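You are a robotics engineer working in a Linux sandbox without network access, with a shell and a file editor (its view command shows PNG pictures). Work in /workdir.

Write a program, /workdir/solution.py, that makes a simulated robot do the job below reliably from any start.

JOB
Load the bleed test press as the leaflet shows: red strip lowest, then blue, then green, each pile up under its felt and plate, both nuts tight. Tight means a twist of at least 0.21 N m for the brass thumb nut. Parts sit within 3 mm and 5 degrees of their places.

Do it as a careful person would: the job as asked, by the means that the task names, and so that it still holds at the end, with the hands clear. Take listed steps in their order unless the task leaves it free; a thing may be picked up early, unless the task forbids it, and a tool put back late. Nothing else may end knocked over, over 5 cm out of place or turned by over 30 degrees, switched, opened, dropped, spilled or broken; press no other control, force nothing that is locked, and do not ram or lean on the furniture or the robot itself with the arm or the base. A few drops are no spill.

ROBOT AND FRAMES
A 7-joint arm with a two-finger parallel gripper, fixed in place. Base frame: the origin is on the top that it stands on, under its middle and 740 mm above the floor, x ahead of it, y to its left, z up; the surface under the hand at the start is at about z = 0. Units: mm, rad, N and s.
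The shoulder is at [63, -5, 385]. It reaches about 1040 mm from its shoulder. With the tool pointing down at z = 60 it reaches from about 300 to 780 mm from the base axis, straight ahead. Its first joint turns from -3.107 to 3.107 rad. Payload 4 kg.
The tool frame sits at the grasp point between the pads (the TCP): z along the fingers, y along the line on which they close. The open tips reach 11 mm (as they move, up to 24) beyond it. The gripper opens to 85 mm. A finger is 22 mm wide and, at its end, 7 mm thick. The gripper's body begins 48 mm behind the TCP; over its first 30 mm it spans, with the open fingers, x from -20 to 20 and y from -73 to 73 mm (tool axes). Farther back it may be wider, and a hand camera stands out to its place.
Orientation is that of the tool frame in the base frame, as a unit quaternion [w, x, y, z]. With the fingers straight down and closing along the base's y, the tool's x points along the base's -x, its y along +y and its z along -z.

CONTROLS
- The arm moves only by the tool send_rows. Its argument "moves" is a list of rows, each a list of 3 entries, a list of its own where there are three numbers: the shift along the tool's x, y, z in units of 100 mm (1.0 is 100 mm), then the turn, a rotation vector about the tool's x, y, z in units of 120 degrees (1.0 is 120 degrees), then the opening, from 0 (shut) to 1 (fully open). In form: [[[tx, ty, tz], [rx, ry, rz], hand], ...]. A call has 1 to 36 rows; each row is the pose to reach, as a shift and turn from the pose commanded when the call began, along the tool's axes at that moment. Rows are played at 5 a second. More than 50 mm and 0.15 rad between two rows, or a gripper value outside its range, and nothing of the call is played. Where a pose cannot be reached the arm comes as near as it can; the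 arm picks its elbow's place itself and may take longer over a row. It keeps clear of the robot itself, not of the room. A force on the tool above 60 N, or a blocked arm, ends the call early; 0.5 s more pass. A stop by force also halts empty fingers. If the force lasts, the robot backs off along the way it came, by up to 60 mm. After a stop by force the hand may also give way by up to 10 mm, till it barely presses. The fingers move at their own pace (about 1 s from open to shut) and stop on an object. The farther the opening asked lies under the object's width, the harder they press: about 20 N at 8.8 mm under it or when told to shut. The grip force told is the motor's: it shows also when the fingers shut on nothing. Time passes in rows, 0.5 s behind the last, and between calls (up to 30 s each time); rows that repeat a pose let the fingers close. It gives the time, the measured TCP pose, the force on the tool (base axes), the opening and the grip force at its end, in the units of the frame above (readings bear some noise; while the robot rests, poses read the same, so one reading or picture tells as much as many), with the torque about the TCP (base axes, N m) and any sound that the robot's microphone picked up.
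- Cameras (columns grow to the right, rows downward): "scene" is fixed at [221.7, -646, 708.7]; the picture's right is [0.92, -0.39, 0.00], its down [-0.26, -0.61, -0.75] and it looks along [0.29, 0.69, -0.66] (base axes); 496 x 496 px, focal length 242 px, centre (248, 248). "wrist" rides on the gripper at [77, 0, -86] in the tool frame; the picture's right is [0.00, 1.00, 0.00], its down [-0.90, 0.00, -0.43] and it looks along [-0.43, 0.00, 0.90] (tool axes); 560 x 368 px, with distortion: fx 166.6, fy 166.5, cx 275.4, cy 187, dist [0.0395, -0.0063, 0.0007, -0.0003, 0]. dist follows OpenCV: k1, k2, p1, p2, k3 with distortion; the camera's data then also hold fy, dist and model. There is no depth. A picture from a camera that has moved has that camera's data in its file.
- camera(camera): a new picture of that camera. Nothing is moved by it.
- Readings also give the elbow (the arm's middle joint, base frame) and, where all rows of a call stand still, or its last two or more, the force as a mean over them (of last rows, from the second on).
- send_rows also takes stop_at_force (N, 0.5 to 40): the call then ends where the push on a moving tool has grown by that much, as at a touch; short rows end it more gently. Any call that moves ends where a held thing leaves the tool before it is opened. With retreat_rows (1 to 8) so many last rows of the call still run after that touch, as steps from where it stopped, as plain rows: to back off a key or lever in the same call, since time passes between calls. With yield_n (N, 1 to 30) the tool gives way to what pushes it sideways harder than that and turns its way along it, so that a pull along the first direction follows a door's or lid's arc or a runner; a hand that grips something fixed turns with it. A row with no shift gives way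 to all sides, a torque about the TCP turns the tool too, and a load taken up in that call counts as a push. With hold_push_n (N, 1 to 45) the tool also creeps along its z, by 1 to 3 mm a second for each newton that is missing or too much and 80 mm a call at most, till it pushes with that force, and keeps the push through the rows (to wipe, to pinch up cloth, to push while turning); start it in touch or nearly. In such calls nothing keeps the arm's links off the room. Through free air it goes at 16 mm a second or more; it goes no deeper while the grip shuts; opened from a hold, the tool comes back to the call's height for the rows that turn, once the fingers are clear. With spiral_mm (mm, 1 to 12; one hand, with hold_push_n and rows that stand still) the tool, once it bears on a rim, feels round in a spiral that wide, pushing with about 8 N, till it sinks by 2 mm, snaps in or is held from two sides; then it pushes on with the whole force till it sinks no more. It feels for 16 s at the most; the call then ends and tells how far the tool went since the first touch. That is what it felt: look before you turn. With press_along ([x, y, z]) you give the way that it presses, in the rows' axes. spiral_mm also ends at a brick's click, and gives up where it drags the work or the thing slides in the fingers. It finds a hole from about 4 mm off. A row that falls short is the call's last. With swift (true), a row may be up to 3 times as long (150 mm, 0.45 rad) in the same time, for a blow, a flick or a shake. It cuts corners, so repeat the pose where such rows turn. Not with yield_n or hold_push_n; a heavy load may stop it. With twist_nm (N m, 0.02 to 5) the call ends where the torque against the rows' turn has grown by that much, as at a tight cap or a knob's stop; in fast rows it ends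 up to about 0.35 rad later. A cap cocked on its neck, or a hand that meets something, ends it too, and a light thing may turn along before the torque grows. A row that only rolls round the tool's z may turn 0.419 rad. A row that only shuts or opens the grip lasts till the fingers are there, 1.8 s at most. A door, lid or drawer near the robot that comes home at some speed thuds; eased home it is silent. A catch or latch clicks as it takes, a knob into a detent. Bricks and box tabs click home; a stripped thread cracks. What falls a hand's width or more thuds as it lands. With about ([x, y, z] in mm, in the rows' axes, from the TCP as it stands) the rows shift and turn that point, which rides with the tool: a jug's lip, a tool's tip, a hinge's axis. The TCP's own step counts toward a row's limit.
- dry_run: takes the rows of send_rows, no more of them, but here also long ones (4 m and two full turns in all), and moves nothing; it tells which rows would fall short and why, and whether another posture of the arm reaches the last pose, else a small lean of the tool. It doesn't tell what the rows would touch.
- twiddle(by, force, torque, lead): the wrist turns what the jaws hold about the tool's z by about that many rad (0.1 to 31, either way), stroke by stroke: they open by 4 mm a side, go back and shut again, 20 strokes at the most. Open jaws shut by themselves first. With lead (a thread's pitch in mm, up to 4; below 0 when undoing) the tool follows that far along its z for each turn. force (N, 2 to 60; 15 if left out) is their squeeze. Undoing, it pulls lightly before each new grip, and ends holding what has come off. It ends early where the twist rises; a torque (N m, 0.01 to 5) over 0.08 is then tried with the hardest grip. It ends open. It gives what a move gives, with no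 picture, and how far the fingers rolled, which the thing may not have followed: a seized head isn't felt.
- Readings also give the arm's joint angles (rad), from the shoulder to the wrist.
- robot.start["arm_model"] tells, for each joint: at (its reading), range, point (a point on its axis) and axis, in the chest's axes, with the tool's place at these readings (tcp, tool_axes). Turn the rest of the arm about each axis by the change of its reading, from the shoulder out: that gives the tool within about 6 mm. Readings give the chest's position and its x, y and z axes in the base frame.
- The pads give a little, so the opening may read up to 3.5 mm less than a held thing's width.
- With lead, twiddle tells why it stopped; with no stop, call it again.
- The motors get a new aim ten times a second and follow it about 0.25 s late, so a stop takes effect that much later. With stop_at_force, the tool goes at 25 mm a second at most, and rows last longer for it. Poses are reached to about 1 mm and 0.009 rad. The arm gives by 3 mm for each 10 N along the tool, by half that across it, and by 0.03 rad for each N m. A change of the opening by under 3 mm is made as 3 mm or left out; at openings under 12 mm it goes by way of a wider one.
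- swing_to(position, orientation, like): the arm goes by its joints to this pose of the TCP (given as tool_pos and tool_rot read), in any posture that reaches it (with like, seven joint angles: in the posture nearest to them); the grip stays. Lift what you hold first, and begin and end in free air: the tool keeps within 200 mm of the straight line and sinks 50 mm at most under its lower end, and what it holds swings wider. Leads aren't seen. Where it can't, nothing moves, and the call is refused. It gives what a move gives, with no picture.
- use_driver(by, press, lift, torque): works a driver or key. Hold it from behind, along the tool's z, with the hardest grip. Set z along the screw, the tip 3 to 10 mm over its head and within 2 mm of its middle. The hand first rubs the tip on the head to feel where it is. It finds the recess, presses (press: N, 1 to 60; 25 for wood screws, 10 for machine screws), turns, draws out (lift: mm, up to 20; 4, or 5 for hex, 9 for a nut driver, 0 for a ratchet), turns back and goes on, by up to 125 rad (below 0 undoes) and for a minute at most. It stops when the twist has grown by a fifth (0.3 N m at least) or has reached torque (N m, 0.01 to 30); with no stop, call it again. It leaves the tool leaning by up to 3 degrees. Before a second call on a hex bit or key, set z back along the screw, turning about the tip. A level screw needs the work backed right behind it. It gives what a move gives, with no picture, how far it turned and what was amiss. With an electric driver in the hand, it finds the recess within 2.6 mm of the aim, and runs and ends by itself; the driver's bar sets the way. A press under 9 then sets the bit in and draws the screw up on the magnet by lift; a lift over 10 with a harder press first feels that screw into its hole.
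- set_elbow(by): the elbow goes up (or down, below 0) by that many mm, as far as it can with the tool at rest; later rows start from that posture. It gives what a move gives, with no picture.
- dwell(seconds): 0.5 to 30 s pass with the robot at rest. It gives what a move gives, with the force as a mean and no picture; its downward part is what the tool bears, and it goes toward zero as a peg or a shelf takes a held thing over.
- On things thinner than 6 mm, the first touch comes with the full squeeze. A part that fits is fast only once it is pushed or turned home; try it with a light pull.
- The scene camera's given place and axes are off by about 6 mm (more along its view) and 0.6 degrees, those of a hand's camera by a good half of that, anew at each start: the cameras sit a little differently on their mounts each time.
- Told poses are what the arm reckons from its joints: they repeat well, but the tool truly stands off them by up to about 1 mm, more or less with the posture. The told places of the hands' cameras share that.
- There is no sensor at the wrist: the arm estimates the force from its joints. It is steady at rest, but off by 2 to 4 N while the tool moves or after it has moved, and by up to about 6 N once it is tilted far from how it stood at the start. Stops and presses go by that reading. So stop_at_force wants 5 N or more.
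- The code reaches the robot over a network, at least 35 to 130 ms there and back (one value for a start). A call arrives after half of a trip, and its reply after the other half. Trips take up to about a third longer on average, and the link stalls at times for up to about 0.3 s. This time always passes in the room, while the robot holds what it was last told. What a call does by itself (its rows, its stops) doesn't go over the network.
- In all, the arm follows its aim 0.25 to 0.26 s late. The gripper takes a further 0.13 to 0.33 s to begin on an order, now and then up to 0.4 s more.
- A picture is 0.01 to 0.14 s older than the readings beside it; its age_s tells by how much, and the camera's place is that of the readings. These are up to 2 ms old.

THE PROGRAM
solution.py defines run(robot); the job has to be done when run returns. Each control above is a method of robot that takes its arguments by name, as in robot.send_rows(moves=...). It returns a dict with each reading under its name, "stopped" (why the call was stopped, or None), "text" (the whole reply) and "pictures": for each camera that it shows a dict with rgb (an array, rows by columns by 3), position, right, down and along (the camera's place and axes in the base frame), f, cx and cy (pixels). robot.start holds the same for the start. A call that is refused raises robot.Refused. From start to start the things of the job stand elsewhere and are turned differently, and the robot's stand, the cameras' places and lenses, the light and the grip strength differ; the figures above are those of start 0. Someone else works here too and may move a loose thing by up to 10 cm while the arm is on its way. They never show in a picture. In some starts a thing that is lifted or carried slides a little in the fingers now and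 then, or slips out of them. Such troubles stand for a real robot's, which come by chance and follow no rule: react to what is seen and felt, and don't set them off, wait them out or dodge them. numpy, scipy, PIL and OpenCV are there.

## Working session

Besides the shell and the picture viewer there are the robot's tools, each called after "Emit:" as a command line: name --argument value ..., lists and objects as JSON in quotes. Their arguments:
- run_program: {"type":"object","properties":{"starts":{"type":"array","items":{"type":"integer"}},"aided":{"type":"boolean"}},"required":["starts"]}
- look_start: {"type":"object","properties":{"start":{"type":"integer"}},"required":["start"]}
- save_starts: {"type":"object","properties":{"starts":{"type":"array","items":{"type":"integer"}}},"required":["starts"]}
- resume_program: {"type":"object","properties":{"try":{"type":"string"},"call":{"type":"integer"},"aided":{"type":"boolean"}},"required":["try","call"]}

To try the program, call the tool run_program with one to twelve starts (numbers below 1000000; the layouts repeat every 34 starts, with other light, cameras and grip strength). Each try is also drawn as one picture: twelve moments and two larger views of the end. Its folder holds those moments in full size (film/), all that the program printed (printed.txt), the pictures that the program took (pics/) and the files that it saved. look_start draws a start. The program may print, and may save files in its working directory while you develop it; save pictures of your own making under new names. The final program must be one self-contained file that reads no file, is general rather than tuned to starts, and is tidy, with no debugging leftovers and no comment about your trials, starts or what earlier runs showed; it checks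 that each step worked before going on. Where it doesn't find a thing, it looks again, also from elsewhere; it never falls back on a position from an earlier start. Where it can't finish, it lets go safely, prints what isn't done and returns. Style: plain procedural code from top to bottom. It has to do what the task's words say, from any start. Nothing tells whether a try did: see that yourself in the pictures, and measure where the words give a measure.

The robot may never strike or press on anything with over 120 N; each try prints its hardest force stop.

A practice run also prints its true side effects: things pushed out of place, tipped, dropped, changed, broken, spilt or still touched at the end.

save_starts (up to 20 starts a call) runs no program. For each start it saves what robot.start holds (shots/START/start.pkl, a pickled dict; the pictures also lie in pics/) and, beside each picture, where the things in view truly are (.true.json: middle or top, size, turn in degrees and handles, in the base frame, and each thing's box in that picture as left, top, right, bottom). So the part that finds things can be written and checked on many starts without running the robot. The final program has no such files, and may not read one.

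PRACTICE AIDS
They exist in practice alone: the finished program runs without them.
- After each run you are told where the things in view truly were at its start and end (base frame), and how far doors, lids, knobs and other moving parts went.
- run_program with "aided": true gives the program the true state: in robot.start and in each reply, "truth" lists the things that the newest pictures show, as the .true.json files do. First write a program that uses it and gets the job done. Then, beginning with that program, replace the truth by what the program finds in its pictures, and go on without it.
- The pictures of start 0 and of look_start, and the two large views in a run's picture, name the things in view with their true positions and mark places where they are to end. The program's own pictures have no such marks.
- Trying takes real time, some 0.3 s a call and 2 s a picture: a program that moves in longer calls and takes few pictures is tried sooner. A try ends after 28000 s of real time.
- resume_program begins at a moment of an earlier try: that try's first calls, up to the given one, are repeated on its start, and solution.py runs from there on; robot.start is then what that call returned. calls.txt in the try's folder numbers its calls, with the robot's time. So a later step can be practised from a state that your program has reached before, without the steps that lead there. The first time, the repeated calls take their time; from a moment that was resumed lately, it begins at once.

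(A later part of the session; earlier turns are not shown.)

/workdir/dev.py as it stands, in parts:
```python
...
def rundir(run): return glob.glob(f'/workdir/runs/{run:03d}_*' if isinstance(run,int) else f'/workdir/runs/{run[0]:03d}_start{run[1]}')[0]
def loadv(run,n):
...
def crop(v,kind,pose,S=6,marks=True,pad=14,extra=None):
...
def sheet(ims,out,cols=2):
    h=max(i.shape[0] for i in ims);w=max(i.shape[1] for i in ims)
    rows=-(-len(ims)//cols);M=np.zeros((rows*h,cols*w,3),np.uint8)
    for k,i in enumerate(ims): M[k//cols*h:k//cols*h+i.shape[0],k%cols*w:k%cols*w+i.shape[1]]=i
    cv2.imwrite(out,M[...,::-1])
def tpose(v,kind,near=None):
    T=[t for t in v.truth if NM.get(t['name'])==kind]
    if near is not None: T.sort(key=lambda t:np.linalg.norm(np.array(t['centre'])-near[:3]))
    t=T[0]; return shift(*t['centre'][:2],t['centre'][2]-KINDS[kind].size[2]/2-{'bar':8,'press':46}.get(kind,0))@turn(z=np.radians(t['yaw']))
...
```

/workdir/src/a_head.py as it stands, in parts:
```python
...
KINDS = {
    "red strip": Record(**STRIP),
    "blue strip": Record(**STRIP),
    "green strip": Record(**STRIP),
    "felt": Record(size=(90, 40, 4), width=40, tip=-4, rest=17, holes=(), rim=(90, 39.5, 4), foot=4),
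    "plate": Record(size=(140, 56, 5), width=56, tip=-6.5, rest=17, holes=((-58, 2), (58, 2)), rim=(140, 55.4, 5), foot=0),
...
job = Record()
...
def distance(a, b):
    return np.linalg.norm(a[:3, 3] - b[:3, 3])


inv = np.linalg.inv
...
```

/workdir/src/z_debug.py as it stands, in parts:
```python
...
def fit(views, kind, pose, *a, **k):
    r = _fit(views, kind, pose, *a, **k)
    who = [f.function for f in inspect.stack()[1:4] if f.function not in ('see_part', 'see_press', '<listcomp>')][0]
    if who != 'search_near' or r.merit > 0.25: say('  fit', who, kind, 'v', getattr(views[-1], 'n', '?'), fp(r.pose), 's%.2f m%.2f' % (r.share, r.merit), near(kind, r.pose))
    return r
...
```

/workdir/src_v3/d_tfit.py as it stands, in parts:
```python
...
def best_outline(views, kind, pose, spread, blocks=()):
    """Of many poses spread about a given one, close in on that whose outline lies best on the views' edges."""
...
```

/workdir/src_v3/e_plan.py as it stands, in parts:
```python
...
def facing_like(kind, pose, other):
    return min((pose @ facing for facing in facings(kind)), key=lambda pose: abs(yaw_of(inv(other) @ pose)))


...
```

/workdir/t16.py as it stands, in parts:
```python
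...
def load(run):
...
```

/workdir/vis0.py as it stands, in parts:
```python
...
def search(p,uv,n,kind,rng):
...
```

```bash
cd /workdir; f(){ awk -v a=$2 -v b=$3 '$1>=a && $1<=b' runs/021_start$1/log.txt | grep -v "spot" | cut -c1-175; }; echo 13; f 13 146 172; f 13 429 463; f 13 487 540;  echo 8; f 8 395 420; f 8 464 493
```

```text
13
 146.9   fit survey_press press v 18 (544.8 190.2 0.0 y45.0 t0.0) s0.68 m0.68 err[-0.7 -0.4 z0.0 y-0.0] tilt 0
 146.9 SURVEY (544.8 190.2 0.0 y45.0 t0.0) err[-0.7 -0.4 z0.0 y-0.0] tilt 0
 146.9   fit search_near red strip v 18 (546.3 189.8 16.9 y45.4 t4.6) s0.81 m0.81 err[0.3 -2.2 z-1.7 y0.4] tilt 0
 146.9   fit search_near red strip v 18 (546.2 189.9 16.9 y45.4 t5.8) s0.81 m0.81 err[0.3 -2.3 z-1.7 y0.4] tilt 0
 146.9   fit search_near red strip v 18 (546.2 190.0 16.9 y45.4 t6.1) s0.80 m0.80 err[0.3 -2.3 z-1.7 y0.4] tilt 0
 146.9   fit search_near red strip v 18 (546.2 190.0 16.9 y45.4 t5.9) s0.80 m0.80 err[0.3 -2.3 z-1.7 y0.4] tilt 0
 146.9   fit search_near red strip v 18 (546.1 190.1 16.9 y45.4 t6.6) s0.81 m0.81 err[0.3 -2.3 z-1.7 y0.4] tilt 0
 146.9 FOUND red strip (546.3 189.8 16.9 y45.4 t4.6) err[0.3 -2.2 z-1.7 y0.4] tilt 0
 153.1 PLAN red strip cost 22 lean -0 along 0 side 0 (546.3 189.8 16.9 y45.4 t4.6)
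 164.1   fit locate red strip v 19 (546.9 189.3 16.8 y44.0 t4.6) s0.67 m0.67 err[0.4 -3.0 z-1.7 y-1.0] tilt 0
 164.1 PLAN red strip cost 22 lean -0 along 0 side 0 (546.9 189.3 16.8 y44.0 t4.6)
 169.2   fit locate red strip v 20 (548.3 190.2 16.7 y44.8 t4.6) s0.75 m0.00 err[2.0 -3.5 z-1.8 y-0.2] tilt 0
 170.9 PICK red strip False op 56.0 grip 0.0 
 429.3   fit survey_press press v 47 (545.2 190.1 0.0 y45.0 t0.0) s0.94 m0.94 err[-0.5 -0.8 z0.0 y-0.0] tilt 0
 429.3 SURVEY (545.2 190.1 0.0 y45.0 t0.0) err[-0.5 -0.8 z0.0 y-0.0] tilt 0
 429.3   fit search_near felt v 47 (426.6 144.6 -6.2 y127.6 t14.8) s0.50 m0.50 err[35.0 106.5 z-35.3 y82.6] tilt 0
 429.3   fit search_near felt v 47 (547.5 69.3 -3.8 y57.7 t2.0) s0.47 m0.47 err[-100.7 -68.7 z-32.8 y12.7] tilt 0
 429.3   fit search_near felt v 47 (626.0 133.1 -0.3 y145.0 t14.2) s0.53 m0.53 err[-105.2 -1.5 z-29.4 y-80.0] tilt 0
 429.3   fit search_near felt v 47 (539.5 185.6 48.3 y44.6 t2.1) s0.93 m0.93 err[0.1 -0.6 z-0.7 y-0.4] tilt 0
 429.3   fit search_near felt v 47 (432.4 165.3 55.8 y129.5 t31.4) s0.46 m0.34 err[52.2 81.2 z6.5 y84.5] tilt 0
 429.3   fit search_near felt v 47 (412.6 181.3 17.4 y124.2 t8.5) s0.53 m0.53 err[71.3 106.3 z-31.6 y79.2] tilt 0
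 429.3   fit search_near felt v 47 (548.9 72.4 -1.5 y58.3 t4.1) s0.47 m0.47 err[-98.6 -68.1 z-30.5 y13.3] tilt 0
 429.3   fit search_near felt v 47 (539.9 189.9 36.1 y41.0 t18.1) s0.56 m0.56 err[-0.9 2.6 z7.0 y-4.0] tilt 0
 429.3   fit search_near felt v 47 (427.5 153.1 10.1 y130.7 t11.9) s0.47 m0.47 err[48.3 111.9 z-38.9 y85.7] tilt 0
 429.3   fit search_near felt v 47 (547.6 69.2 -4.0 y57.7 t1.8) s0.50 m0.50 err[-100.7 -68.5 z-33.0 y12.7] tilt 0
 429.3   fit search_near felt v 47 (623.3 134.6 1.3 y144.6 t21.3) s0.59 m0.59 err[-101.8 -0.7 z-27.8 y-80.4] tilt 0
 429.3   fit search_near felt v 47 (410.6 187.2 15.8 y126.4 t7.6) s0.46 m0.46 err[79.4 98.6 z-33.2 y81.4] tilt 0
 429.3   fit search_near felt v 47 (539.5 185.6 48.2 y44.6 t1.8) s0.93 m0.93 err[0.1 -0.6 z-0.8 y-0.4] tilt 0
 429.3   fit search_near felt v 47 (546.1 75.7 19.6 y51.1 t29.3) s0.47 m0.47 err[-65.0 -90.8 z-29.6 y6.1] tilt 0
 429.3   fit search_near felt v 47 (539.5 185.6 48.3 y44.6 t1.9) s0.93 m0.93 err[0.1 -0.6 z-0.7 y-0.4] tilt 0
 429.3   fit search_near felt v 47 (434.6 173.0 69.7 y128.7 t9.7) s0.56 m0.40 err[54.3 85.0 z20.7 y83.7] tilt 0
 429.3 FOUND felt (539.5 185.6 48.3 y44.6 t2.1) err[0.1 -0.6 z-0.7 y-0.4] tilt 0
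 441.1 PLAN felt cost 0 lean -0 along 0 side 0 (539.5 185.6 48.3 y44.6 t2.1)
 449.3   fit locate felt v 48 (539.6 185.9 48.2 y45.2 t2.1) s1.00 m1.00 err[0.5 -0.4 z-0.8 y0.2] tilt 0
 449.3 PLAN felt cost 0 lean -0 along 0 side 0 (539.6 185.9 48.2 y45.2 t2.1)
 451.8   fit locate felt v 49 (539.5 186.0 48.2 y44.7 t2.1) s0.83 m0.83 err[0.5 -0.3 z-0.8 y-0.3] tilt 0
 461.9 PICK felt False op 56.0 grip 0.2 
 487.3   fit survey_press press v 53 (544.9 190.2 0.0 y44.9 t0.0) s0.94 m0.94 err[-0.7 -0.5 z0.0 y-0.1] tilt 0
 487.3 SURVEY (544.9 190.2 0.0 y44.9 t0.0) err[-0.7 -0.5 z0.0 y-0.1] tilt 0
 487.3   fit search_near felt v 53 (427.3 142.5 -6.9 y129.0 t5.8) s0.45 m0.45 err[37.7 116.1 z-35.9 y84.0] tilt 0
 487.3   fit search_near felt v 53 (545.8 68.3 -1.4 y58.3 t6.3) s0.53 m0.53 err[-104.7 -67.3 z-30.4 y13.3] tilt 0
 487.3   fit search_near felt v 53 (622.1 136.3 8.0 y146.2 t16.2) s0.53 m0.53 err[-98.3 0.4 z-21.1 y-78.8] tilt 0
 487.3   fit search_near felt v 53 (540.6 186.4 48.0 y44.7 t1.6) s0.91 m0.91 err[0.1 -0.8 z-1.0 y-0.3] tilt 0
 487.3   fit search_near felt v 53 (433.7 169.3 52.6 y124.9 t21.8) s0.55 m0.55 err[46.3 91.8 z3.4 y79.9] tilt 0
 487.3   fit search_near felt v 53 (409.1 187.6 14.4 y126.1 t6.8) s0.46 m0.46 err[78.1 108.4 z-14.6 y81.1] tilt 0
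 487.3   fit search_near felt v 53 (552.7 79.9 0.9 y56.1 t5.8) s0.41 m0.41 err[-84.8 -72.3 z-28.1 y11.1] tilt 0
 487.3   fit search_near felt v 53 (542.5 186.4 40.0 y45.8 t9.9) s0.54 m0.54 err[-0.5 -1.7 z-9.0 y0.8] tilt 0
 487.3   fit search_near felt v 53 (397.8 181.6 -5.9 y126.0 t7.0) s0.52 m0.52 err[75.8 117.5 z-34.9 y81.0] tilt 0
 487.3   fit search_near felt v 53 (545.6 68.6 -0.9 y58.7 t7.0) s0.44 m0.44 err[-105.5 -66.0 z-29.9 y13.7] tilt 0
 487.3   fit search_near felt v 53 (622.0 136.2 8.8 y146.4 t17.9) s0.47 m0.47 err[-97.9 0.3 z-20.3 y-78.6] tilt 0
 487.3   fit search_near felt v 53 (540.6 186.4 48.0 y44.7 t1.6) s0.92 m0.92 err[0.1 -0.8 z-1.0 y-0.3] tilt 0
 487.3   fit search_near felt v 53 (414.4 185.8 22.7 y127.9 t12.2) s0.42 m0.42 err[79.6 95.9 z-26.4 y82.9] tilt 0
 487.3   fit search_near felt v 53 (564.6 96.5 -3.3 y56.8 t6.9) s0.47 m0.47 err[-66.6 -64.8 z-32.3 y11.8] tilt 0
 487.3   fit search_near felt v 53 (540.6 186.4 48.0 y44.7 t1.6) s0.92 m0.92 err[0.1 -0.8 z-1.0 y-0.3] tilt 0
 487.3   fit search_near felt v 53 (431.1 170.8 58.6 y131.5 t14.9) s0.48 m0.35 err[57.4 87.8 z9.5 y86.5] tilt 0
 487.3 FOUND felt (540.6 186.4 48.0 y44.7 t1.6) err[0.1 -0.8 z-1.0 y-0.3] tilt 0
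 500.0 PLAN felt cost 0 lean -0 along 0 side 0 (540.6 186.4 48.0 y44.7 t1.6)
 508.3   fit locate felt v 54 (540.6 186.4 48.0 y44.8 t1.6) s1.00 m1.00 err[0.1 -0.8 z-1.0 y-0.2] tilt 0
 508.3 PLAN felt cost 0 lean -0 along 0 side 0 (540.6 186.4 48.0 y44.8 t1.6)
 510.7   fit locate felt v 55 (540.7 186.6 48.0 y44.8 t1.6) s0.92 m0.92 err[0.3 -0.7 z-1.0 y-0.2] tilt 0
 518.7 PICK felt True op 40.0 grip 24.9 tip 0.9
 520.2   fit measure_hold felt v 56 (461.8 274.4 133.7 y44.9 t2.7) s0.89 m0.89 err[1.5 -1.0 z1.7 y-0.1] tilt 2
 520.2   fit measure_hold felt v 56 (461.9 274.7 132.0 y45.2 t0.1) s0.83 m0.83 err[1.9 -0.9 z-0.0 y0.2] tilt 2
 520.2   hold (462.0 274.7 132.0 y45.0 t0.1) err[1.9 -1.0 z-0.0 y0.0] tilt 2 tip 0.7 op 40.0
 520.2   fit follow_press press v 56 (544.7 191.2 0.0 y44.8 t0.0) s1.00 m1.00 err[-0.0 0.4 z0.0 y-0.2] tilt 0
 520.2   fit askew_top blue strip v 56 (546.1 191.9 38.0 y44.8 t0.0) s1.00 m1.00 err[0.7 -0.8 z0.5 y-0.2] tilt 0
 534.9 PUT felt True
 534.9   fit lies_right felt v 57 (544.0 190.1 49.0 y45.1 t0.0) s1.00 m1.00 err[0.8 -0.7 z0.0 y0.1] tilt 0
 534.9 PLAN plate cost 4 lean -4 along 0 side 0 (663.5 398.3 17.0 y60.0 t0.0)
 534.9 PLAN plate cost 12 lean -12 along 0 side 0 (739.5 354.3 17.0 y60.0 t0.0)
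 537.7 PLAN plate cost 4 lean -4 along 0 side 0 (663.5 398.3 17.0 y60.0 t0.0)
8
 396.5   fit locate plate v 42 (778.2 425.0 17.0 y159.8 t0.0) s0.64 m0.64 err[-0.2 -0.1 z-0.5 y-0.2] tilt 0
 406.1 PICK plate True op 56.0 grip 31.1 tip -6.8
 410.7   fit measure_hold plate v 43 (520.8 368.3 134.1 y-0.3 t1.6) s0.77 m0.77 err[0.8 0.3 z1.6 y-0.3] tilt 0
 410.7   fit measure_hold plate v 43 (520.1 368.6 132.8 y-0.0 t0.2) s0.73 m0.73 err[0.1 0.6 z0.3 y-0.0] tilt 0
 410.7   hold (520.1 368.4 132.8 y0.1 t0.2) err[0.1 0.4 z0.3 y0.1] tilt 0 tip -7.1 op 56.0
 410.7   fit follow_press press v 43 (520.4 250.4 0.0 y0.1 t0.0) s0.00 m0.00 err[0.4 0.4 z0.0 y0.1] tilt 0
 410.7 PUT plate False
 419.1   STOP stopped in row 9: the force on the tool changed by as much a (493.2 368.5 23.0 y0.2 t35.7) F [-2.5, -0.4, 2.2] T 0.24 op 56.0  ['feel_to', 'let_go']
 473.6 PLAN plate cost 1 lean -0 along 0 side 0 (519.6 369.0 2.2 y-0.1 t3.7)
 478.6   fit locate plate v 52 (520.5 368.6 2.2 y0.0 t3.7) s0.72 m0.72 err[1.5 0.6 z1.7 y0.0] tilt 0
 478.6 PLAN plate cost 1 lean -0 along 0 side 0 (520.5 368.6 2.2 y0.0 t3.7)
 481.4   fit locate plate v 53 (520.3 368.9 2.2 y-0.2 t3.7) s0.71 m0.71 err[1.3 1.0 z1.7 y-0.2] tilt 0
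 492.5 PICK plate False op 72.0 grip 0.0 
```

```bash
cd /workdir; cat > t20.py <<'E'
import glob,re,numpy as np
rows=[]
for f in sorted(glob.glob('runs/021_*/log.txt')):
    L=[l for l in open(f) if 'fit measure_hold' in l]
    for a,b in zip(L[::2],L[1::2]):
        p=lambda l:re.search(r'measure_hold (.*) v (\d+) \(.* t([\d.]+)\) s([\d.]+) m[\d.]+ err\[(\S+) (\S+) z(\S+) y\S+\] tilt (\d+)',l).groups()
        try: A,B=p(a),p(b)
        except: continue
        rows.append((f[9:16].strip('/l'),A[0],int(A[1]),float(A[3]),float(B[3]),float(A[4]),float(B[4]),float(A[6]),float(B[6]),float(A[2]),int(A[7])))
for k in ('strip','felt','plate','bar','nut'):
    R=[r for r in rows if k in r[1]]
    print(k,len(R),'loose x rms %.2f firm %.2f'%(np.sqrt(np.mean([r[5]**2 for r in R])),np.sqrt(np.mean([r[6]**2 for r in R]))))
    for r in R:
        if max(abs(r[5]),abs(r[6]))>1.3: print('   ',r)
E
python3 t20.py
```

```text
strip 39 loose x rms 0.74 firm 0.70
    ('start13', 'blue strip', 38, 0.88, 0.5, 0.7, 1.4, -2.0, 0.3, 2.3, 0)
    ('start14', 'green strip', 35, 1.0, 1.0, -2.7, 0.3, -1.2, -0.5, 2.6, 1)
    ('start6', 'blue strip', 24, 1.0, 0.83, 0.1, -2.3, 0.9, -1.3, 0.5, 1)
felt 38 loose x rms 1.43 firm 1.49
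    ('start10', 'felt', 17, 0.83, 0.67, 2.0, 1.9, 1.1, 1.0, 1.0, 1)
    ('start10', 'felt', 36, 0.83, 0.5, 1.6, 2.0, 0.4, 1.1, 2.3, 1)
    ('start10', 'felt', 47, 0.83, 0.94, 2.2, 1.7, 1.3, 0.4, 0.4, 1)
    ('start11', 'felt', 17, 0.83, 0.71, 1.7, 0.9, 0.6, -0.2, 0.4, 0)
    ('start13', 'felt', 42, 0.83, 0.69, 3.0, 7.5, 0.2, 1.9, 1.4, 2)
    ('start13', 'felt', 56, 0.89, 0.83, 1.5, 1.9, 1.7, -0.0, 2.7, 2)
    ('start13', 'felt', 67, 1.0, 0.94, 2.1, -0.3, -0.3, -0.6, 1.2, 0)
    ('start14', 'felt', 17, 0.94, 0.56, 1.4, 1.1, 1.0, -0.4, 0.7, 0)
    ('start2', 'felt', 17, 1.0, 1.0, 2.4, 0.7, 0.7, 0.0, 1.1, 1)
    ('start2', 'felt', 28, 0.83, 0.83, 3.2, 0.5, 3.0, 0.4, 2.6, 2)
    ('start4', 'felt', 17, 0.81, 0.94, 2.5, 1.1, 1.6, 0.4, 0.9, 1)
    ('start5', 'felt', 34, 0.62, 0.5, 2.3, 1.1, -3.0, -0.2, 8.0, 0)
    ('start5', 'felt', 45, 0.75, 0.75, 2.7, 1.6, -0.6, -0.4, 4.6, 1)
    ('start6', 'felt', 57, 1.0, 0.5, 1.4, -1.1, 3.1, -0.7, 1.3, 1)
plate 39 loose x rms 0.99 firm 0.89
    ('start11', 'plate', 32, 0.75, 0.57, 1.2, 1.4, 1.5, 0.4, 7.9, 1)
    ('start12', 'plate', 54, 0.67, 0.67, -1.5, -1.3, 1.5, 0.9, 0.4, 0)
    ('start13', 'plate', 35, 0.86, 0.71, 1.6, 1.7, -0.8, 0.1, 0.4, 0)
    ('start4', 'plate', 21, 0.93, 0.85, 2.0, 1.9, 1.3, 0.6, 0.4, 0)
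    ('start4', 'plate', 32, 0.89, 0.85, 1.6, 1.4, 1.3, 0.6, 0.2, 0)
    ('start5', 'plate', 38, 0.75, 0.75, 1.4, 1.3, 0.7, 0.3, 0.1, 0)
    ('start7', 'plate', 43, 0.71, 0.71, 1.6, 1.5, 0.2, -0.0, 0.3, 0)
bar 12 loose x rms 0.70 firm 0.66
nut 24 loose x rms 2.06 firm 0.79
    ('start11', 'nut', 60, 1.0, 1.0, 2.2, 0.9, 2.7, 1.1, 0.8, 1)
    ('start11', 'nut', 65, 1.0, 1.0, 2.7, -0.0, 3.2, 0.0, 1.4, 0)
    ('start12', 'nut', 60, 1.0, 1.0, 1.4, 0.1, 1.2, -0.3, 0.9, 0)
    ('start12', 'nut', 65, 1.0, 0.83, 1.5, 0.8, 1.0, 0.1, 0.8, 1)
    ('start13', 'nut', 82, 0.89, 0.83, 2.1, 0.8, 1.9, 0.4, 2.1, 0)
    ('start14', 'nut', 49, 1.0, 1.0, 2.1, 0.3, 2.0, -0.2, 1.0, 1)
    ('start14', 'nut', 54, 1.0, 1.0, 2.0, 0.1, 2.3, -0.1, 1.3, 1)
    ('start18', 'nut', 69, 1.0, 1.0, 1.9, -0.5, 2.4, -0.6, 2.7, 3)
    ('start18', 'nut', 74, 1.0, 0.94, 2.8, -0.1, 2.7, -0.9, 1.3, 0)
    ('start2', 'nut', 59, 1.0, 1.0, 1.4, 0.7, 0.0, -0.8, 0.4, 0)
    ('start4', 'nut', 59, 1.0, 1.0, 2.7, 0.6, 2.1, -0.4, 0.5, 0)
    ('start4', 'nut', 64, 1.0, 1.0, 2.5, 0.7, 2.3, -0.0, 0.8, 1)
    ('start5', 'nut', 66, 1.0, 1.0, 2.4, 0.4, 2.5, -0.0, 0.8, 0)
    ('start5', 'nut', 71, 1.0, 1.0, 2.4, 0.4, 2.5, 0.1, 0.9, 0)
    ('start6', 'nut', 67, 1.0, 0.67, 1.5, -2.2, 3.6, -0.8, 0.9, 0)
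    ('start6', 'nut', 73, 1.0, 0.83, 1.1, -1.5, 2.2, -1.1, 0.3, 0)
    ('start7', 'nut', 49, 1.0, 1.0, 2.9, 1.4, 1.4, -0.5, 0.7, 1)
    ('start7', 'nut', 54, 1.0, 1.0, 2.4, 0.9, 2.0, 0.1, 0.9, 1)
    ('start8', 'nut', 70, 1.0, 1.0, 1.9, 0.3, 2.4, 0.3, 0.3, 0)
    ('start8', 'nut', 75, 0.94, 0.72, 2.9, 0.5, 3.1, -0.1, 2.8, 0)
```

```bash
cd /workdir; cat > t21.py <<'E'
from dev import *
ims=[]
for run,n in (((21,10),17),((21,10),47),((21,13),42),((21,2),28),((21,5),45),((21,6),57)):
    v=loadv(run,n); P=tpose(v,'felt',v.pose[:3,3])
    im=crop(v,'felt',P,4,True,14)
    ims.append(im)
sheet(ims,'pics/a.png',3)
E
python3 t21.py
```

```text
(no output)
```

View /workdir/pics/a.png

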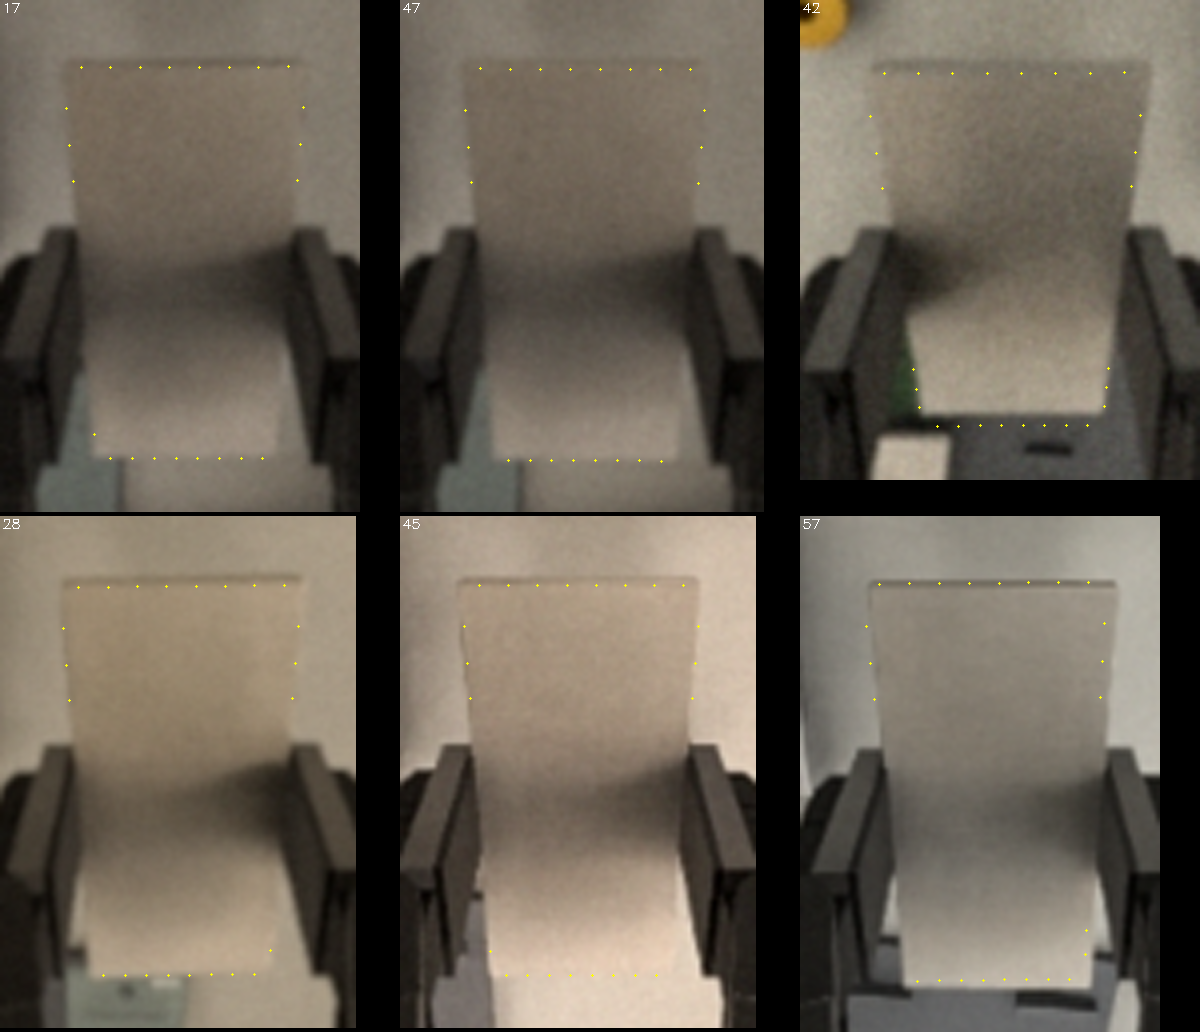

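```bash
cd /workdir; cat > t22.py <<'E'
from dev import *
import re
run=int(sys.argv[1])
for d in sorted(glob.glob(f'runs/{run:03d}_*')):
    s=int(d.split('start')[1]); out=[]
    for l in open(d+'/log.txt'):
        m=re.search(r'fit lies_right (.*) v (\d+) \((\S+) (\S+) (\S+) y(\S+) t.*\) s(\S+) m(\S+)',l)
        if not m: continue
        v=loadv((run,s),int(m[2]))
        try: P=tpose(v,'press'); T=tpose(v,m[1],np.array([float(m[3]),float(m[4]),float(m[5])+2]))
        except: continue
        P=facing_like('press',P,job.press)
        o=(inv(P)@T)[:2,3]; e=(inv(job.press)@[float(m[3]),float(m[4]),0,1])[:2]
        sx=np.sign((inv(job.press)@job.tool)[0,0])
        out.append('%s T(%4.1f %4.1f) E(%4.1f %4.1f)'%(m[1][0],o[0]*sx,o[1],e[0]*sx,e[1]))
    print('%2d'%s,' | '.join(out))
E
python3 t22.py 21
```

```text
10 r T( 1.0  0.0) E( 0.9 -0.4) | f T(-2.0  0.0) E(-2.1 -1.2) | f T( 1.0  0.0) E( 1.0 -1.5) | b T( 1.0  0.0) E( 1.3  0.1) | f T(-2.0 -1.0) E(-0.8 -0.4) | g T( 1.0 -1.0) E( 1.8 -0.7) | f T(-2.0  0.0) E(-1.5  0.6)
11 r T( 1.0  0.0) E( 1.0 -0.2) | f T( 0.0  0.0) E( 0.4 -0.0) | b T(-1.0  0.0) E(-0.7  0.1) | f T(-1.0  0.0) E(-0.5 -0.0) | g T( 0.0  0.0) E(-0.0  0.2) | f T( 0.0  0.0) E( 0.4  0.6)
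12 r T( 0.7  0.7) E(-0.1  1.4) | f T(-0.7  0.7) E(-1.0  0.5) | b T(-0.0  0.0) E( 0.4 -0.5) | f T( 0.7  0.7) E( 0.7 -0.5) | g T(-0.0  0.0) E(-0.4 -0.6) | f T(-0.0  0.0) E( 0.2 -0.4)
13 r T( 0.0 -0.0) E( 0.7 -2.2) | r T(-0.7  0.7) E( 0.8  1.7) | f T(-2.1  0.7) E(-1.7  0.0) | b T( 0.0 -0.0) E( 1.2 -0.6) | f T(-7.8  0.7) E(-6.6  0.3) | f T(-2.1  0.7) E(-0.7  0.6) | g T(-0.7  0.7) E( 0.3  0.4) | f T( 0.0 -0.0) E( 1.6 -0.6)
14 r T( 0.0 -1.0) E( 0.2 -1.0) | f T(-1.0  0.0) E(-0.7 -1.2) | b T(-1.0 -1.0) E(-0.4 -0.3) | f T( 1.0  0.0) E( 0.7  0.0) | g T( 0.0  0.0) E( 0.3  0.1) | f T( 0.0  0.0) E( 0.4  0.3)
18 r T( 0.0 -1.4) E(-0.7 -0.7) | f T( 0.7 -0.7) E(-0.1 -1.1) | b T( 0.7  0.7) E( 0.9  0.7) | f T( 0.0 -0.0) E(-0.3  0.1) | g T( 1.4 -1.4) E( 1.8 -0.2) | f T( 0.7 -0.7) E( 0.4  0.4)
 2 r T( 0.0  0.0) E(-0.5  0.9) | f T( 0.0  0.0) E(-0.0  0.2) | b T( 0.0 -1.0) E( 0.7 -0.1) | f T( 0.0  0.0) E(-0.1 -0.3) | g T( 1.0  0.0) E( 1.6  0.1) | f T( 1.0  0.0) E( 0.3 -0.2)
 4 r T(-1.0 -1.0) E(-0.9 -0.3) | f T( 0.0  0.0) E( 0.4 -0.6) | b T( 0.0 -1.0) E( 0.1  0.0) | f T( 1.0 -1.0) E( 0.6 -0.3) | g T( 0.0 -1.0) E( 1.4 -0.3) | f T( 0.0  0.0) E(-0.1  0.5)
 5 r T( 0.0 -0.0) E( 0.1  0.2) | f T(-0.7  0.7) E(-0.8 -1.6) | b T( 0.0 -0.0) E( 0.2  0.6) | f T(-1.4 -1.4) E(-1.1 -0.9) | g T( 0.7 -0.7) E( 1.4 -0.3) | f T( 0.0 -1.4) E( 0.4  0.1)
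 6 r T( 0.0  1.0) E(-0.2  1.6) | f T(-1.0  0.0) E(-1.1 -1.1) | b T( 3.0  0.0) E( 2.6  0.1) | b T( 0.0  0.0) E(-0.3  0.3) | f T(-2.0  2.0) E(-1.9  0.5) | g T( 0.0  1.0) E(-0.4  0.3) | f T(-1.0  1.0) E(-1.0  0.2)
 7 r T( 0.0  0.0) E( 0.1  0.5) | f T( 0.0  0.0) E(-0.2 -0.9) | b T(-1.0  0.0) E(-0.6 -0.3) | f T( 0.0  0.0) E(-0.4  0.6) | g T( 0.0  0.0) E( 0.7  0.2) | f T(-1.0  0.0) E(-0.3  0.3)
 8 r T( 0.0  0.0) E(-0.6 -1.2) | f T( 0.0  1.0) E(-0.4  0.7) | b T( 0.0  0.0) E(-0.5 -0.5) | f T( 0.0  0.0) E( 0.2  0.5) | g T( 0.0  0.0) E(-0.2 -0.1) | f T( 0.0  1.0) E( 0.6  0.5)
```

```bash
cd /workdir; cat > t23.py <<'E'
from dev import *
import multiprocessing as mp
def work(a):
    run,s=a; out=[]
    for n in range(len(glob.glob(rundir((run,s))+'/v*.pkl'))):
        r=pickle.load(open(rundir((run,s))+f'/v{n:03d}.pkl','rb'))
        if r['by'][0]!='put_in' or not r['truth']: continue
        v=loadv((run,s),n); part=job.held
        if not hasattr(part,'grasp'): continue
        kind=part.kind; pose=job.tool@inv(part.grasp)
        try: T=tpose(v,kind,pose[:3,3])
        except: continue
        if distance(T,pose)>20: continue
        sx=np.sign((inv(pose)@job.tool)[0,0])
        err=lambda p:(inv(pose)@p)[:3,3]-(inv(pose)@T)[:3,3]
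        res=[err(pose)[[0,2]]]
        for foot in ((4,2) if kind=='felt' else (KINDS[kind].foot,)):
            KINDS[kind].foot=foot
            loose = fit([v], kind, best_outline([v], kind, pose, (5, 0, 4, 3, 6, 0)), (3, 0.4, 3, 3, 4, 0.4))
            firm = fit([v], kind, best_outline([v], kind, pose, (4, 0, 0, 0, 0, 0)), (3, 0.4, 0.2, 0, 0.2, 0.4), (), (2.5, 1.5))
            res+=[np.r_[err(loose.pose)[[0,2]],loose.share],np.r_[err(firm.pose)[[0,2]],firm.share]]
        out.append((run,s,n,kind,res))
    return out
if __name__=='__main__':
    A=[(int(d[5:8]),int(d.split('start')[1])) for d in sorted(glob.glob('runs/02[1]_*')+glob.glob('runs/019_*'))]
    R=sum(mp.Pool(4).map(work,A),[]); pickle.dump(R,open('hold.pkl','wb'))
    np.set_printoptions(precision=1)
    for k in ('strip','felt','plate','bar','nut'):
        Q=[r for r in R if k in r[3]]; X=np.array([[e[0] for e in r[4]] for r in Q]); ok=np.abs(X[:,0])<2.5
        print(k,len(Q),'mean',X[ok].mean(0).round(2),'sd',X[ok].std(0).round(2))
        for r in Q:
            if abs(r[4][0][0])>1.5 or abs(r[4][0][1])>1.5: print('   ',r[:3],*r[4])
E
nproc; time python3 t23.py
```

```text
2
strip 51 mean [-0.3  0.1  0.4] sd [0.9 0.8 1.1]
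    (19, 4, 43) [-0.7  3.7] [1.  0.3 1. ] [1.8 3.7 0.6]
    (19, 9, 21) [-1.3  4.6] [ 0.4 -0.5  1. ] [6.  4.5 0.5]
    (21, 10, 43) [-2.8  0.6] [-1.  -1.5  1. ] [-0.4  0.4  0.5]
    (21, 18, 13) [0.2 1.7] [0.7 0.9 1. ] [0.8 1.5 0.7]
    (21, 18, 24) [-1.8 -0.5] [0.1 0.2 1. ] [-0.2 -0.5  1. ]
    (21, 2, 24) [-1.6 -0.7] [ 0.2 -1.   1. ] [ 0.3 -0.8  1. ]
    (21, 2, 45) [-1.2 -2.6] [-0.  -0.7  1. ] [-0.7 -2.3  0.7]
    (21, 4, 13) [ 1.5 -0.2] [1.3 0.3 1. ] [ 1.  -0.3  1. ]
    (21, 5, 41) [-1.7  4.8] [-0.1  0.5  1. ] [1.1 4.8 0.6]
    (21, 6, 13) [-1.6 -0.4] [-0.2  1.7  1. ] [-1.1 -0.2  0.5]
    (21, 6, 24) [-1.9 -1.3] [0.1 0.9 1. ] [-2.3 -1.3  0.8]
    (21, 6, 42) [-1.5  2.7] [-0.2  1.7  1. ] [0.2 2.7 0.9]
    (21, 6, 53) [-1.6 -0.3] [0.3 1.9 1. ] [-0.6 -0.1  0.7]
    (21, 8, 24) [-2.6 -0. ] [-0.3 -0.8  1. ] [-0.  -0.2  1. ]
felt 51 mean [0.8 0.9 0.6 0.5 0.2] sd [0.5 1.  1.2 0.9 1.3]
    (19, 4, 47) [0.4 3.2] [-0.1 -1.3  0.9] [-0.5  3.1  0.2] [-0.1 -1.3  0.9] [-0.5  3.1  0.2]
    (21, 13, 42) [1.4 2. ] [3.  0.1 0.8] [7.5 1.9 0.7] [2.2 0.1 0.9] [7.8 1.9 0.7]
    (21, 13, 67) [ 2.5 -0.6] [ 2.1 -0.3  1. ] [-0.3 -0.6  0.9] [ 0.8 -0.5  1. ] [ 1.  -0.4  1. ]
plate 55 mean [0.5 0.4 0.5] sd [0.7 0.9 0.8]
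    (19, 4, 51) [ 1.6 -0.1] [2.1 0.3 0.7] [ 1.9 -0.   0.7]
    (19, 9, 40) [-0.1  5.9] [-1.8  0.2  0.8] [2.2 5.9 0.4]
    (19, 9, 41) [-2.   0.5] [-0.   0.9  0.6] [-0.2  0.7  0.6]
    (19, 9, 42) [0.8 4.7] [1.  0.9 0.6] [0.7 4.6 0.5]
    (21, 10, 51) [ 1.5 -0.7] [ 0.8 -0.2  0.7] [ 0.6 -0.5  0.7]
    (21, 11, 43) [1.6 0. ] [1.3 1.3 0.8] [1.3 0.1 0.6]
    (21, 4, 21) [1.8 0.4] [2.  1.3 0.9] [1.9 0.6 0.8]
    (21, 5, 60) [0.4 4.8] [-1.3 -0.1  0.8] [0.1 4.7 0.4]
    (21, 6, 21) [0.3 2.8] [1.  2.  0.8] [1.1 2.5 0.8]
    (21, 8, 64) [1.5 3.8] [0.3 0.2 0.8] [0.5 3.5 0.6]
bar 15 mean [0.4 0.6 0.6] sd [0.6 0.4 0.3]
nut 30 mean [0.4 2.1 0.3] sd [0.6 0.7 0.7]
    (21, 4, 59) [ 1.9 -0.5] [2.7 2.1 1. ] [ 0.6 -0.4  1. ]
real	0m27.310s
user	0m49.437s
sys	0m2.820s
```

```bash
cd /workdir; cat > t24.py <<'E'
from dev import *
import multiprocessing as mp
def work(a):
    run,s=a; out=[]
    for n in range(len(glob.glob(rundir((run,s))+'/v*.pkl'))):
        r=pickle.load(open(rundir((run,s))+f'/v{n:03d}.pkl','rb'))
        if r['by'][0]!='put_in' or not r['truth']: continue
        v=loadv((run,s),n); part=job.held
        if not hasattr(part,'grasp'): continue
        kind=part.kind; pose=job.tool@inv(part.grasp)
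        try: T=tpose(v,kind,pose[:3,3])
        except: continue
        if distance(T,pose)>20: continue
        err=lambda p:(inv(pose)@p)[:3,3]-(inv(pose)@T)[:3,3]
        res=[np.r_[err(pose)[[0,2]],0]]
        KINDS['felt'].foot=2
        for sp,sl in (((0,0,3,1,4,0),(0.3,0.4,2,1,3,0.4)),((0,0,3,1,4,0),(0.6,0.4,2,1,3,0.4)),((1.2,0,3,1,4,0),(0.6,0.4,2,1,3,0.4)),((5, 0, 4, 3, 6, 0), (3, 0.4, 3, 3, 4, 0.4))):
            f = fit([v], kind, best_outline([v], kind, pose, sp), sl)
            res.append(np.r_[err(f.pose)[[0,2]],f.share])
        out.append((run,s,n,kind,res))
    return out
if __name__=='__main__':
    A=[(int(d[5:8]),int(d.split('start')[1])) for d in sorted(glob.glob('runs/02[1]_*')+glob.glob('runs/019_*'))]
    R=sum(mp.Pool(2).map(work,A),[]); pickle.dump(R,open('hold.pkl','wb'))
    for k in ('strip','felt','plate','bar','nut'):
        Q=[r for r in R if k in r[3]]; X=np.array([r[4] for r in Q])
        X=np.concatenate([X,(X[:,:1]+X[:,-1:])/2],1)
        print(k,len(Q),'\n mean',X[...,0].mean(0),'sd',X[...,0].std(0),'max',np.abs(X[...,0]).max(0),'\n   z mean',X[...,1].mean(0),'sd',X[...,1].std(0),'share',X[...,2].mean(0),X[...,2].min(0))
E
time python3 t24.py
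```

```text
strip 51 
 mean [-0.42 -0.26  0.05 -0.14  0.06 -0.18] sd [1.   0.88 0.62 0.66 0.75 0.69] max [2.8  2.31 1.46 2.28 2.41 1.91] 
   z mean [ 0.17 -1.01 -0.5  -0.7  -0.32 -0.08] sd [1.3  1.34 0.84 0.93 0.98 0.88] share [0.   0.81 0.96 0.96 0.98 0.49] [0.   0.43 0.81 0.75 0.81 0.41]
felt 51 
 mean [0.79 0.76 0.68 0.47 0.49 0.64] sd [0.55 0.54 0.58 0.74 0.9  0.58] max [2.53 2.42 2.02 2.16 3.64 2.2 ] 
   z mean [-0.02  1.21  1.07  0.59  0.73  0.36] sd [0.7  1.56 1.53 1.52 2.27 1.17] share [0.   0.79 0.82 0.84 0.84 0.42] [0.   0.5  0.5  0.5  0.5  0.25]
plate 55 
 mean [0.45 0.5  0.44 0.35 0.36 0.41] sd [0.72 0.76 0.85 0.86 0.93 0.73] max [2.01 2.01 2.02 2.04 2.05 1.93] 
   z mean [0.6  0.25 0.25 0.19 0.33 0.46] sd [1.32 1.04 1.09 1.06 1.08 0.92] share [0.   0.71 0.72 0.72 0.73 0.37] [0.   0.52 0.55 0.55 0.6  0.3 ]
bar 15 
 mean [0.42 0.46 0.57 0.56 0.58 0.5 ] sd [0.61 0.45 0.37 0.38 0.38 0.37] max [1.47 1.19 1.17 1.22 1.25 1.2 ] 
   z mean [0.19 0.38 0.41 0.37 0.43 0.31] sd [0.36 0.61 0.69 0.74 0.75 0.46] share [0.   0.85 0.88 0.88 0.88 0.44] [0.   0.5  0.82 0.82 0.82 0.41]
nut 30 
 mean [0.43 0.54 0.79 0.92 2.08 1.26] sd [0.61 0.59 0.55 0.52 0.65 0.51] max [1.87 1.95 2.11 1.98 3.12 2.29] 
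   z mean [-0.22  0.5   0.73  0.85  1.94  0.86] sd [0.49 0.5  0.54 0.63 0.97 0.6 ] share [0.   0.98 0.98 0.99 0.99 0.5 ] [0.   0.72 0.78 0.78 0.89 0.44]
real	0m42.777s
user	1m19.334s
sys	0m4.406s
```

```bash
cd /workdir; cat > t25.py <<'E'
from dev import *
ims=[]
for run,n in (((21,13),14),((21,13),15),((21,13),16),((21,13),17),((21,13),20),((21,8),43)):
    v=loadv(run,n)
    if n==43: im=cv2.resize(np.ascontiguousarray(v.raw),None,fx=1.1,fy=1.1)
    else:
        P=tpose(v,'red strip',v.pose[:3,3]); im=crop(v,'red strip',P,5,True,14)
    ims.append(im)
sheet(ims,'pics/a.png',3)
E
python3 t25.py
```

```text
(no output)
```

View /workdir/pics/a.png

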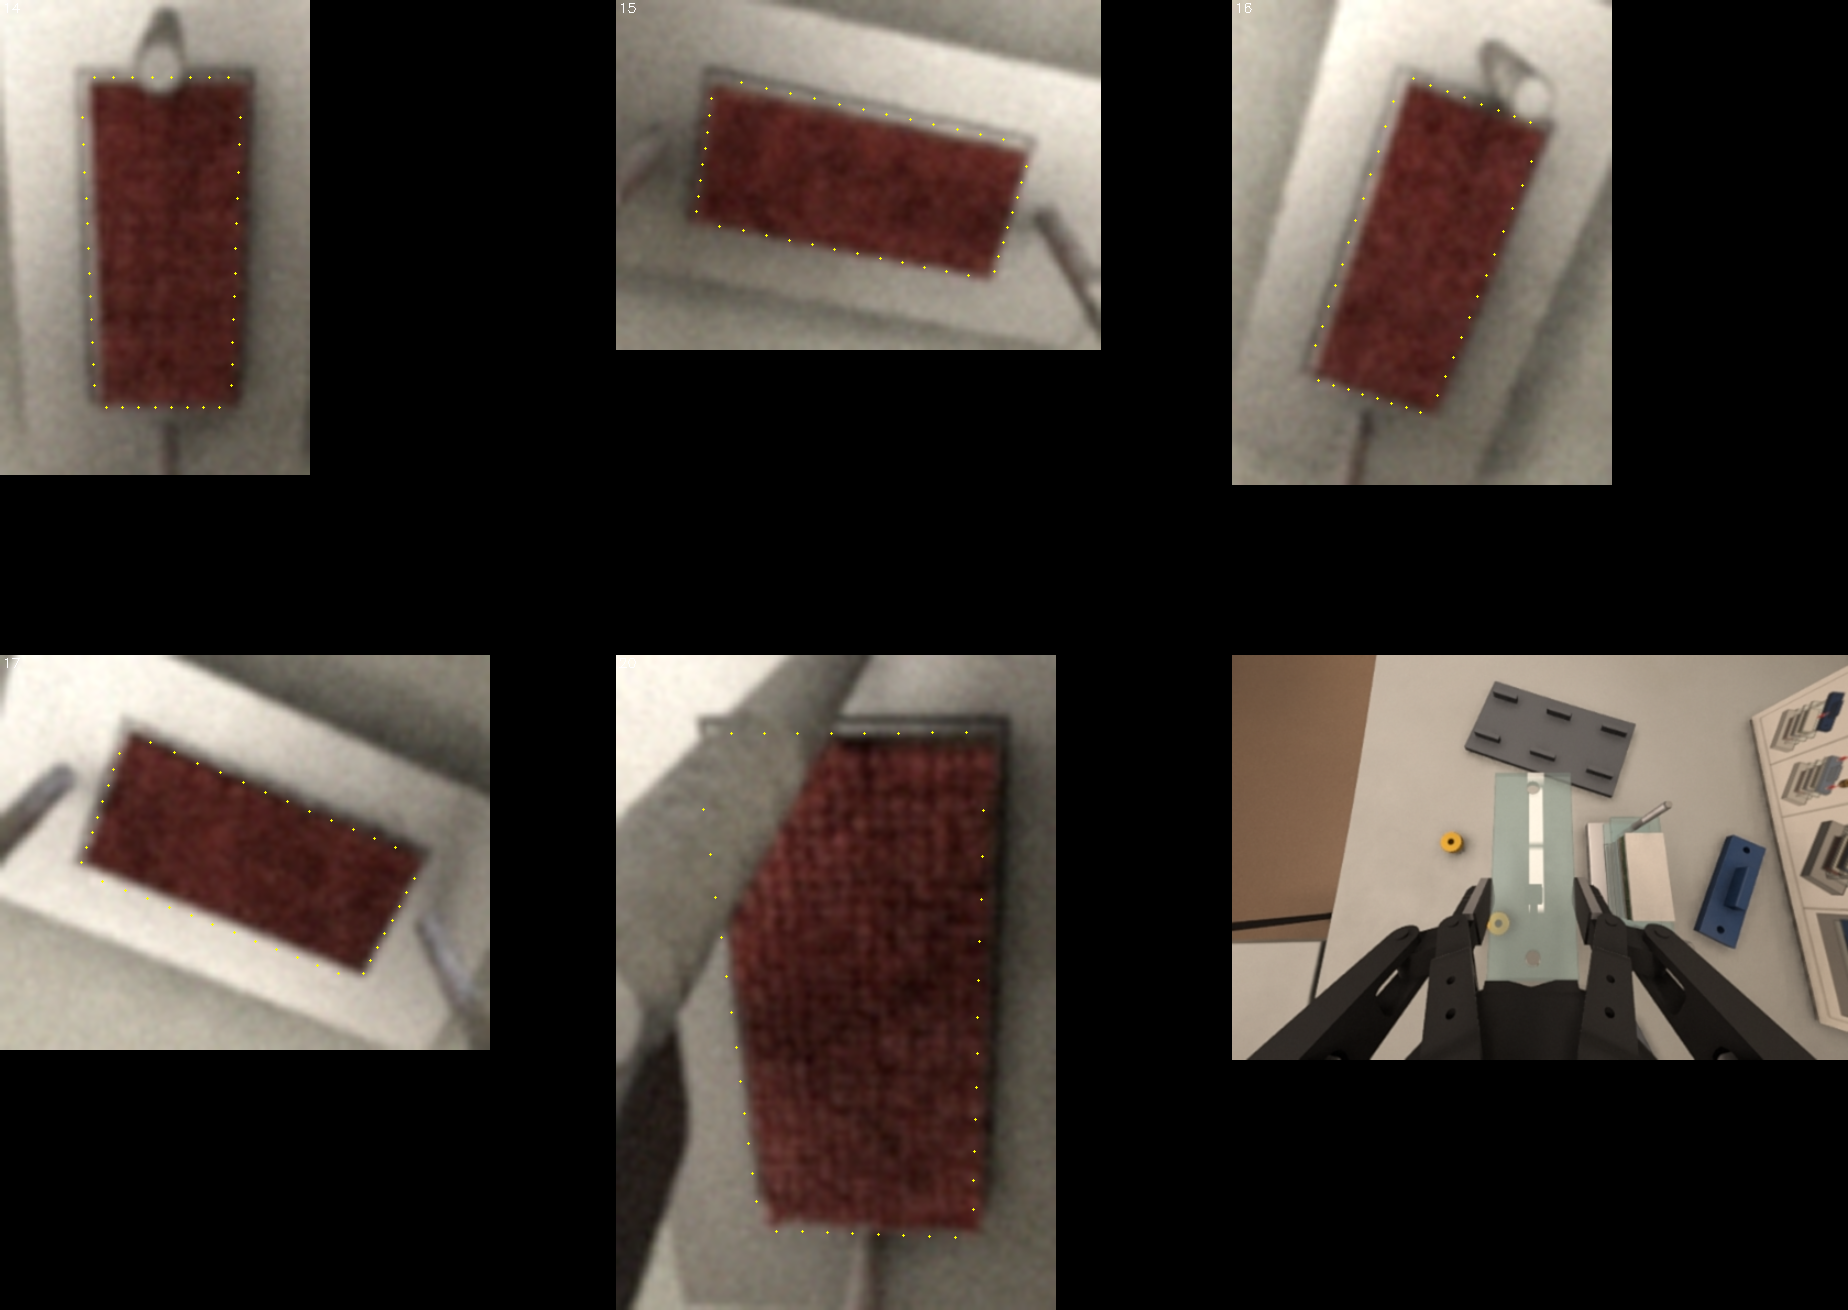

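```bash
cd /workdir; for f in runs/0{17,18,19,21}_*/log.txt; do grep -H -A40 "held thing left" $f | grep "held thing left\|FOUND" | sed 's/runs.//; s/.log.txt//; s/STOP stopped in row//; s/the held thing left the tool; the comman[a-z]*//' | cut -c1-190; done; grep -H "PUT.*False\|PICK.*False" runs/021_*/log.txt | cut -c6-100
```

```text
019_start3: 279.6    6:  (222.5 112.0 102.6 y4.2 t19.8) F [0.8, 0.5, -0.5] T 0.16 op 46.5  ['move', 'pick_up']
019_start3- 322.8 FOUND plate (214.6 110.7 16.9 y2.7 t1.0) err[-0.4 0.6 z-0.6 y-0.3] tilt 0
021_start11: 803.8    2:  (362.6 252.1 146.7 y122.8 t1.6) F [0.0, -2.1, -2.2] T -0.09 op 0.0  ['rise', 'let_go']
021_start18: 413.8    6:  (362.4 252.9 127.5 y59.8 t0.1) F [-2.3, 1.9, -3.1] T -0.06 op 0.0  ['pick_up', 'g']
021_start18- 456.2 FOUND bar (361.3 252.7 0.2 y53.1 t1.1) err[-0.0 -0.6 z0.2 y0.1] tilt 0
021_start18: 516.7    8:  (564.9 -22.9 159.7 y-0.2 t0.1) F [-1.4, 0.6, -3.0] T 0.01 op 17.6  ['pick_up', 'g']
021_start18- 559.3 FOUND nut (566.8 84.5 -0.0 y-0.0 t5.0) err[-0.2 -0.8 z-0.1 y0.0] tilt 0
021_start4: 444.6    4:  (33.6 597.1 90.0 y84.9 t0.3) F [0.5, -0.8, -0.2] T -0.13 op 0.0  ['pick_up', 'g']
021_start4- 490.6 FOUND bar (33.3 596.7 0.1 y84.2 t0.7) err[0.6 0.6 z0.1 y0.2] tilt 0
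021_start5: 109.3    12:  (445.8 163.8 83.1 y44.8 t0.2) F [0.4, 0.2, 1.6] T 0.14 op 30.4  ['feel_to', 'lower_between_posts']
021_start5- 135.0 FOUND red strip (445.4 163.5 18.4 y44.8 t4.6) err[-0.1 0.3 z-0.1 y-0.2] tilt 0
021_start5- 229.3 FOUND red strip (549.0 310.6 16.3 y50.1 t4.0) err[0.6 0.8 z-1.2 y0.1] tilt 0
021_start11/log.txt: 280.2 PUT plate False
021_start12/log.txt: 419.0 PUT plate False
021_start13/log.txt: 170.9 PICK red strip False op 56.0 grip 0.0 
021_start13/log.txt: 461.9 PICK felt False op 56.0 grip 0.2 
021_start18/log.txt: 413.8 PICK bar False op 0.0 grip 20.0 
021_start18/log.txt: 516.7 PICK nut False op 17.6 grip 0.0 
021_start2/log.txt: 320.0 PICK green strip False op 56.8 grip 0.1 
021_start4/log.txt: 444.6 PICK bar False op 0.0 grip 29.1 
021_start5/log.txt: 109.3 PUT red strip False
021_start5/log.txt: 169.9 PICK red strip False op 40.3 grip 31.0 
021_start6/log.txt: 289.4 PICK blue strip False op 40.8 grip 28.2 
021_start8/log.txt: 410.7 PUT plate False
021_start8/log.txt: 492.5 PICK plate False op 72.0 grip 0.0 grep: runs/017_*/log.txt: No such file or directory
```

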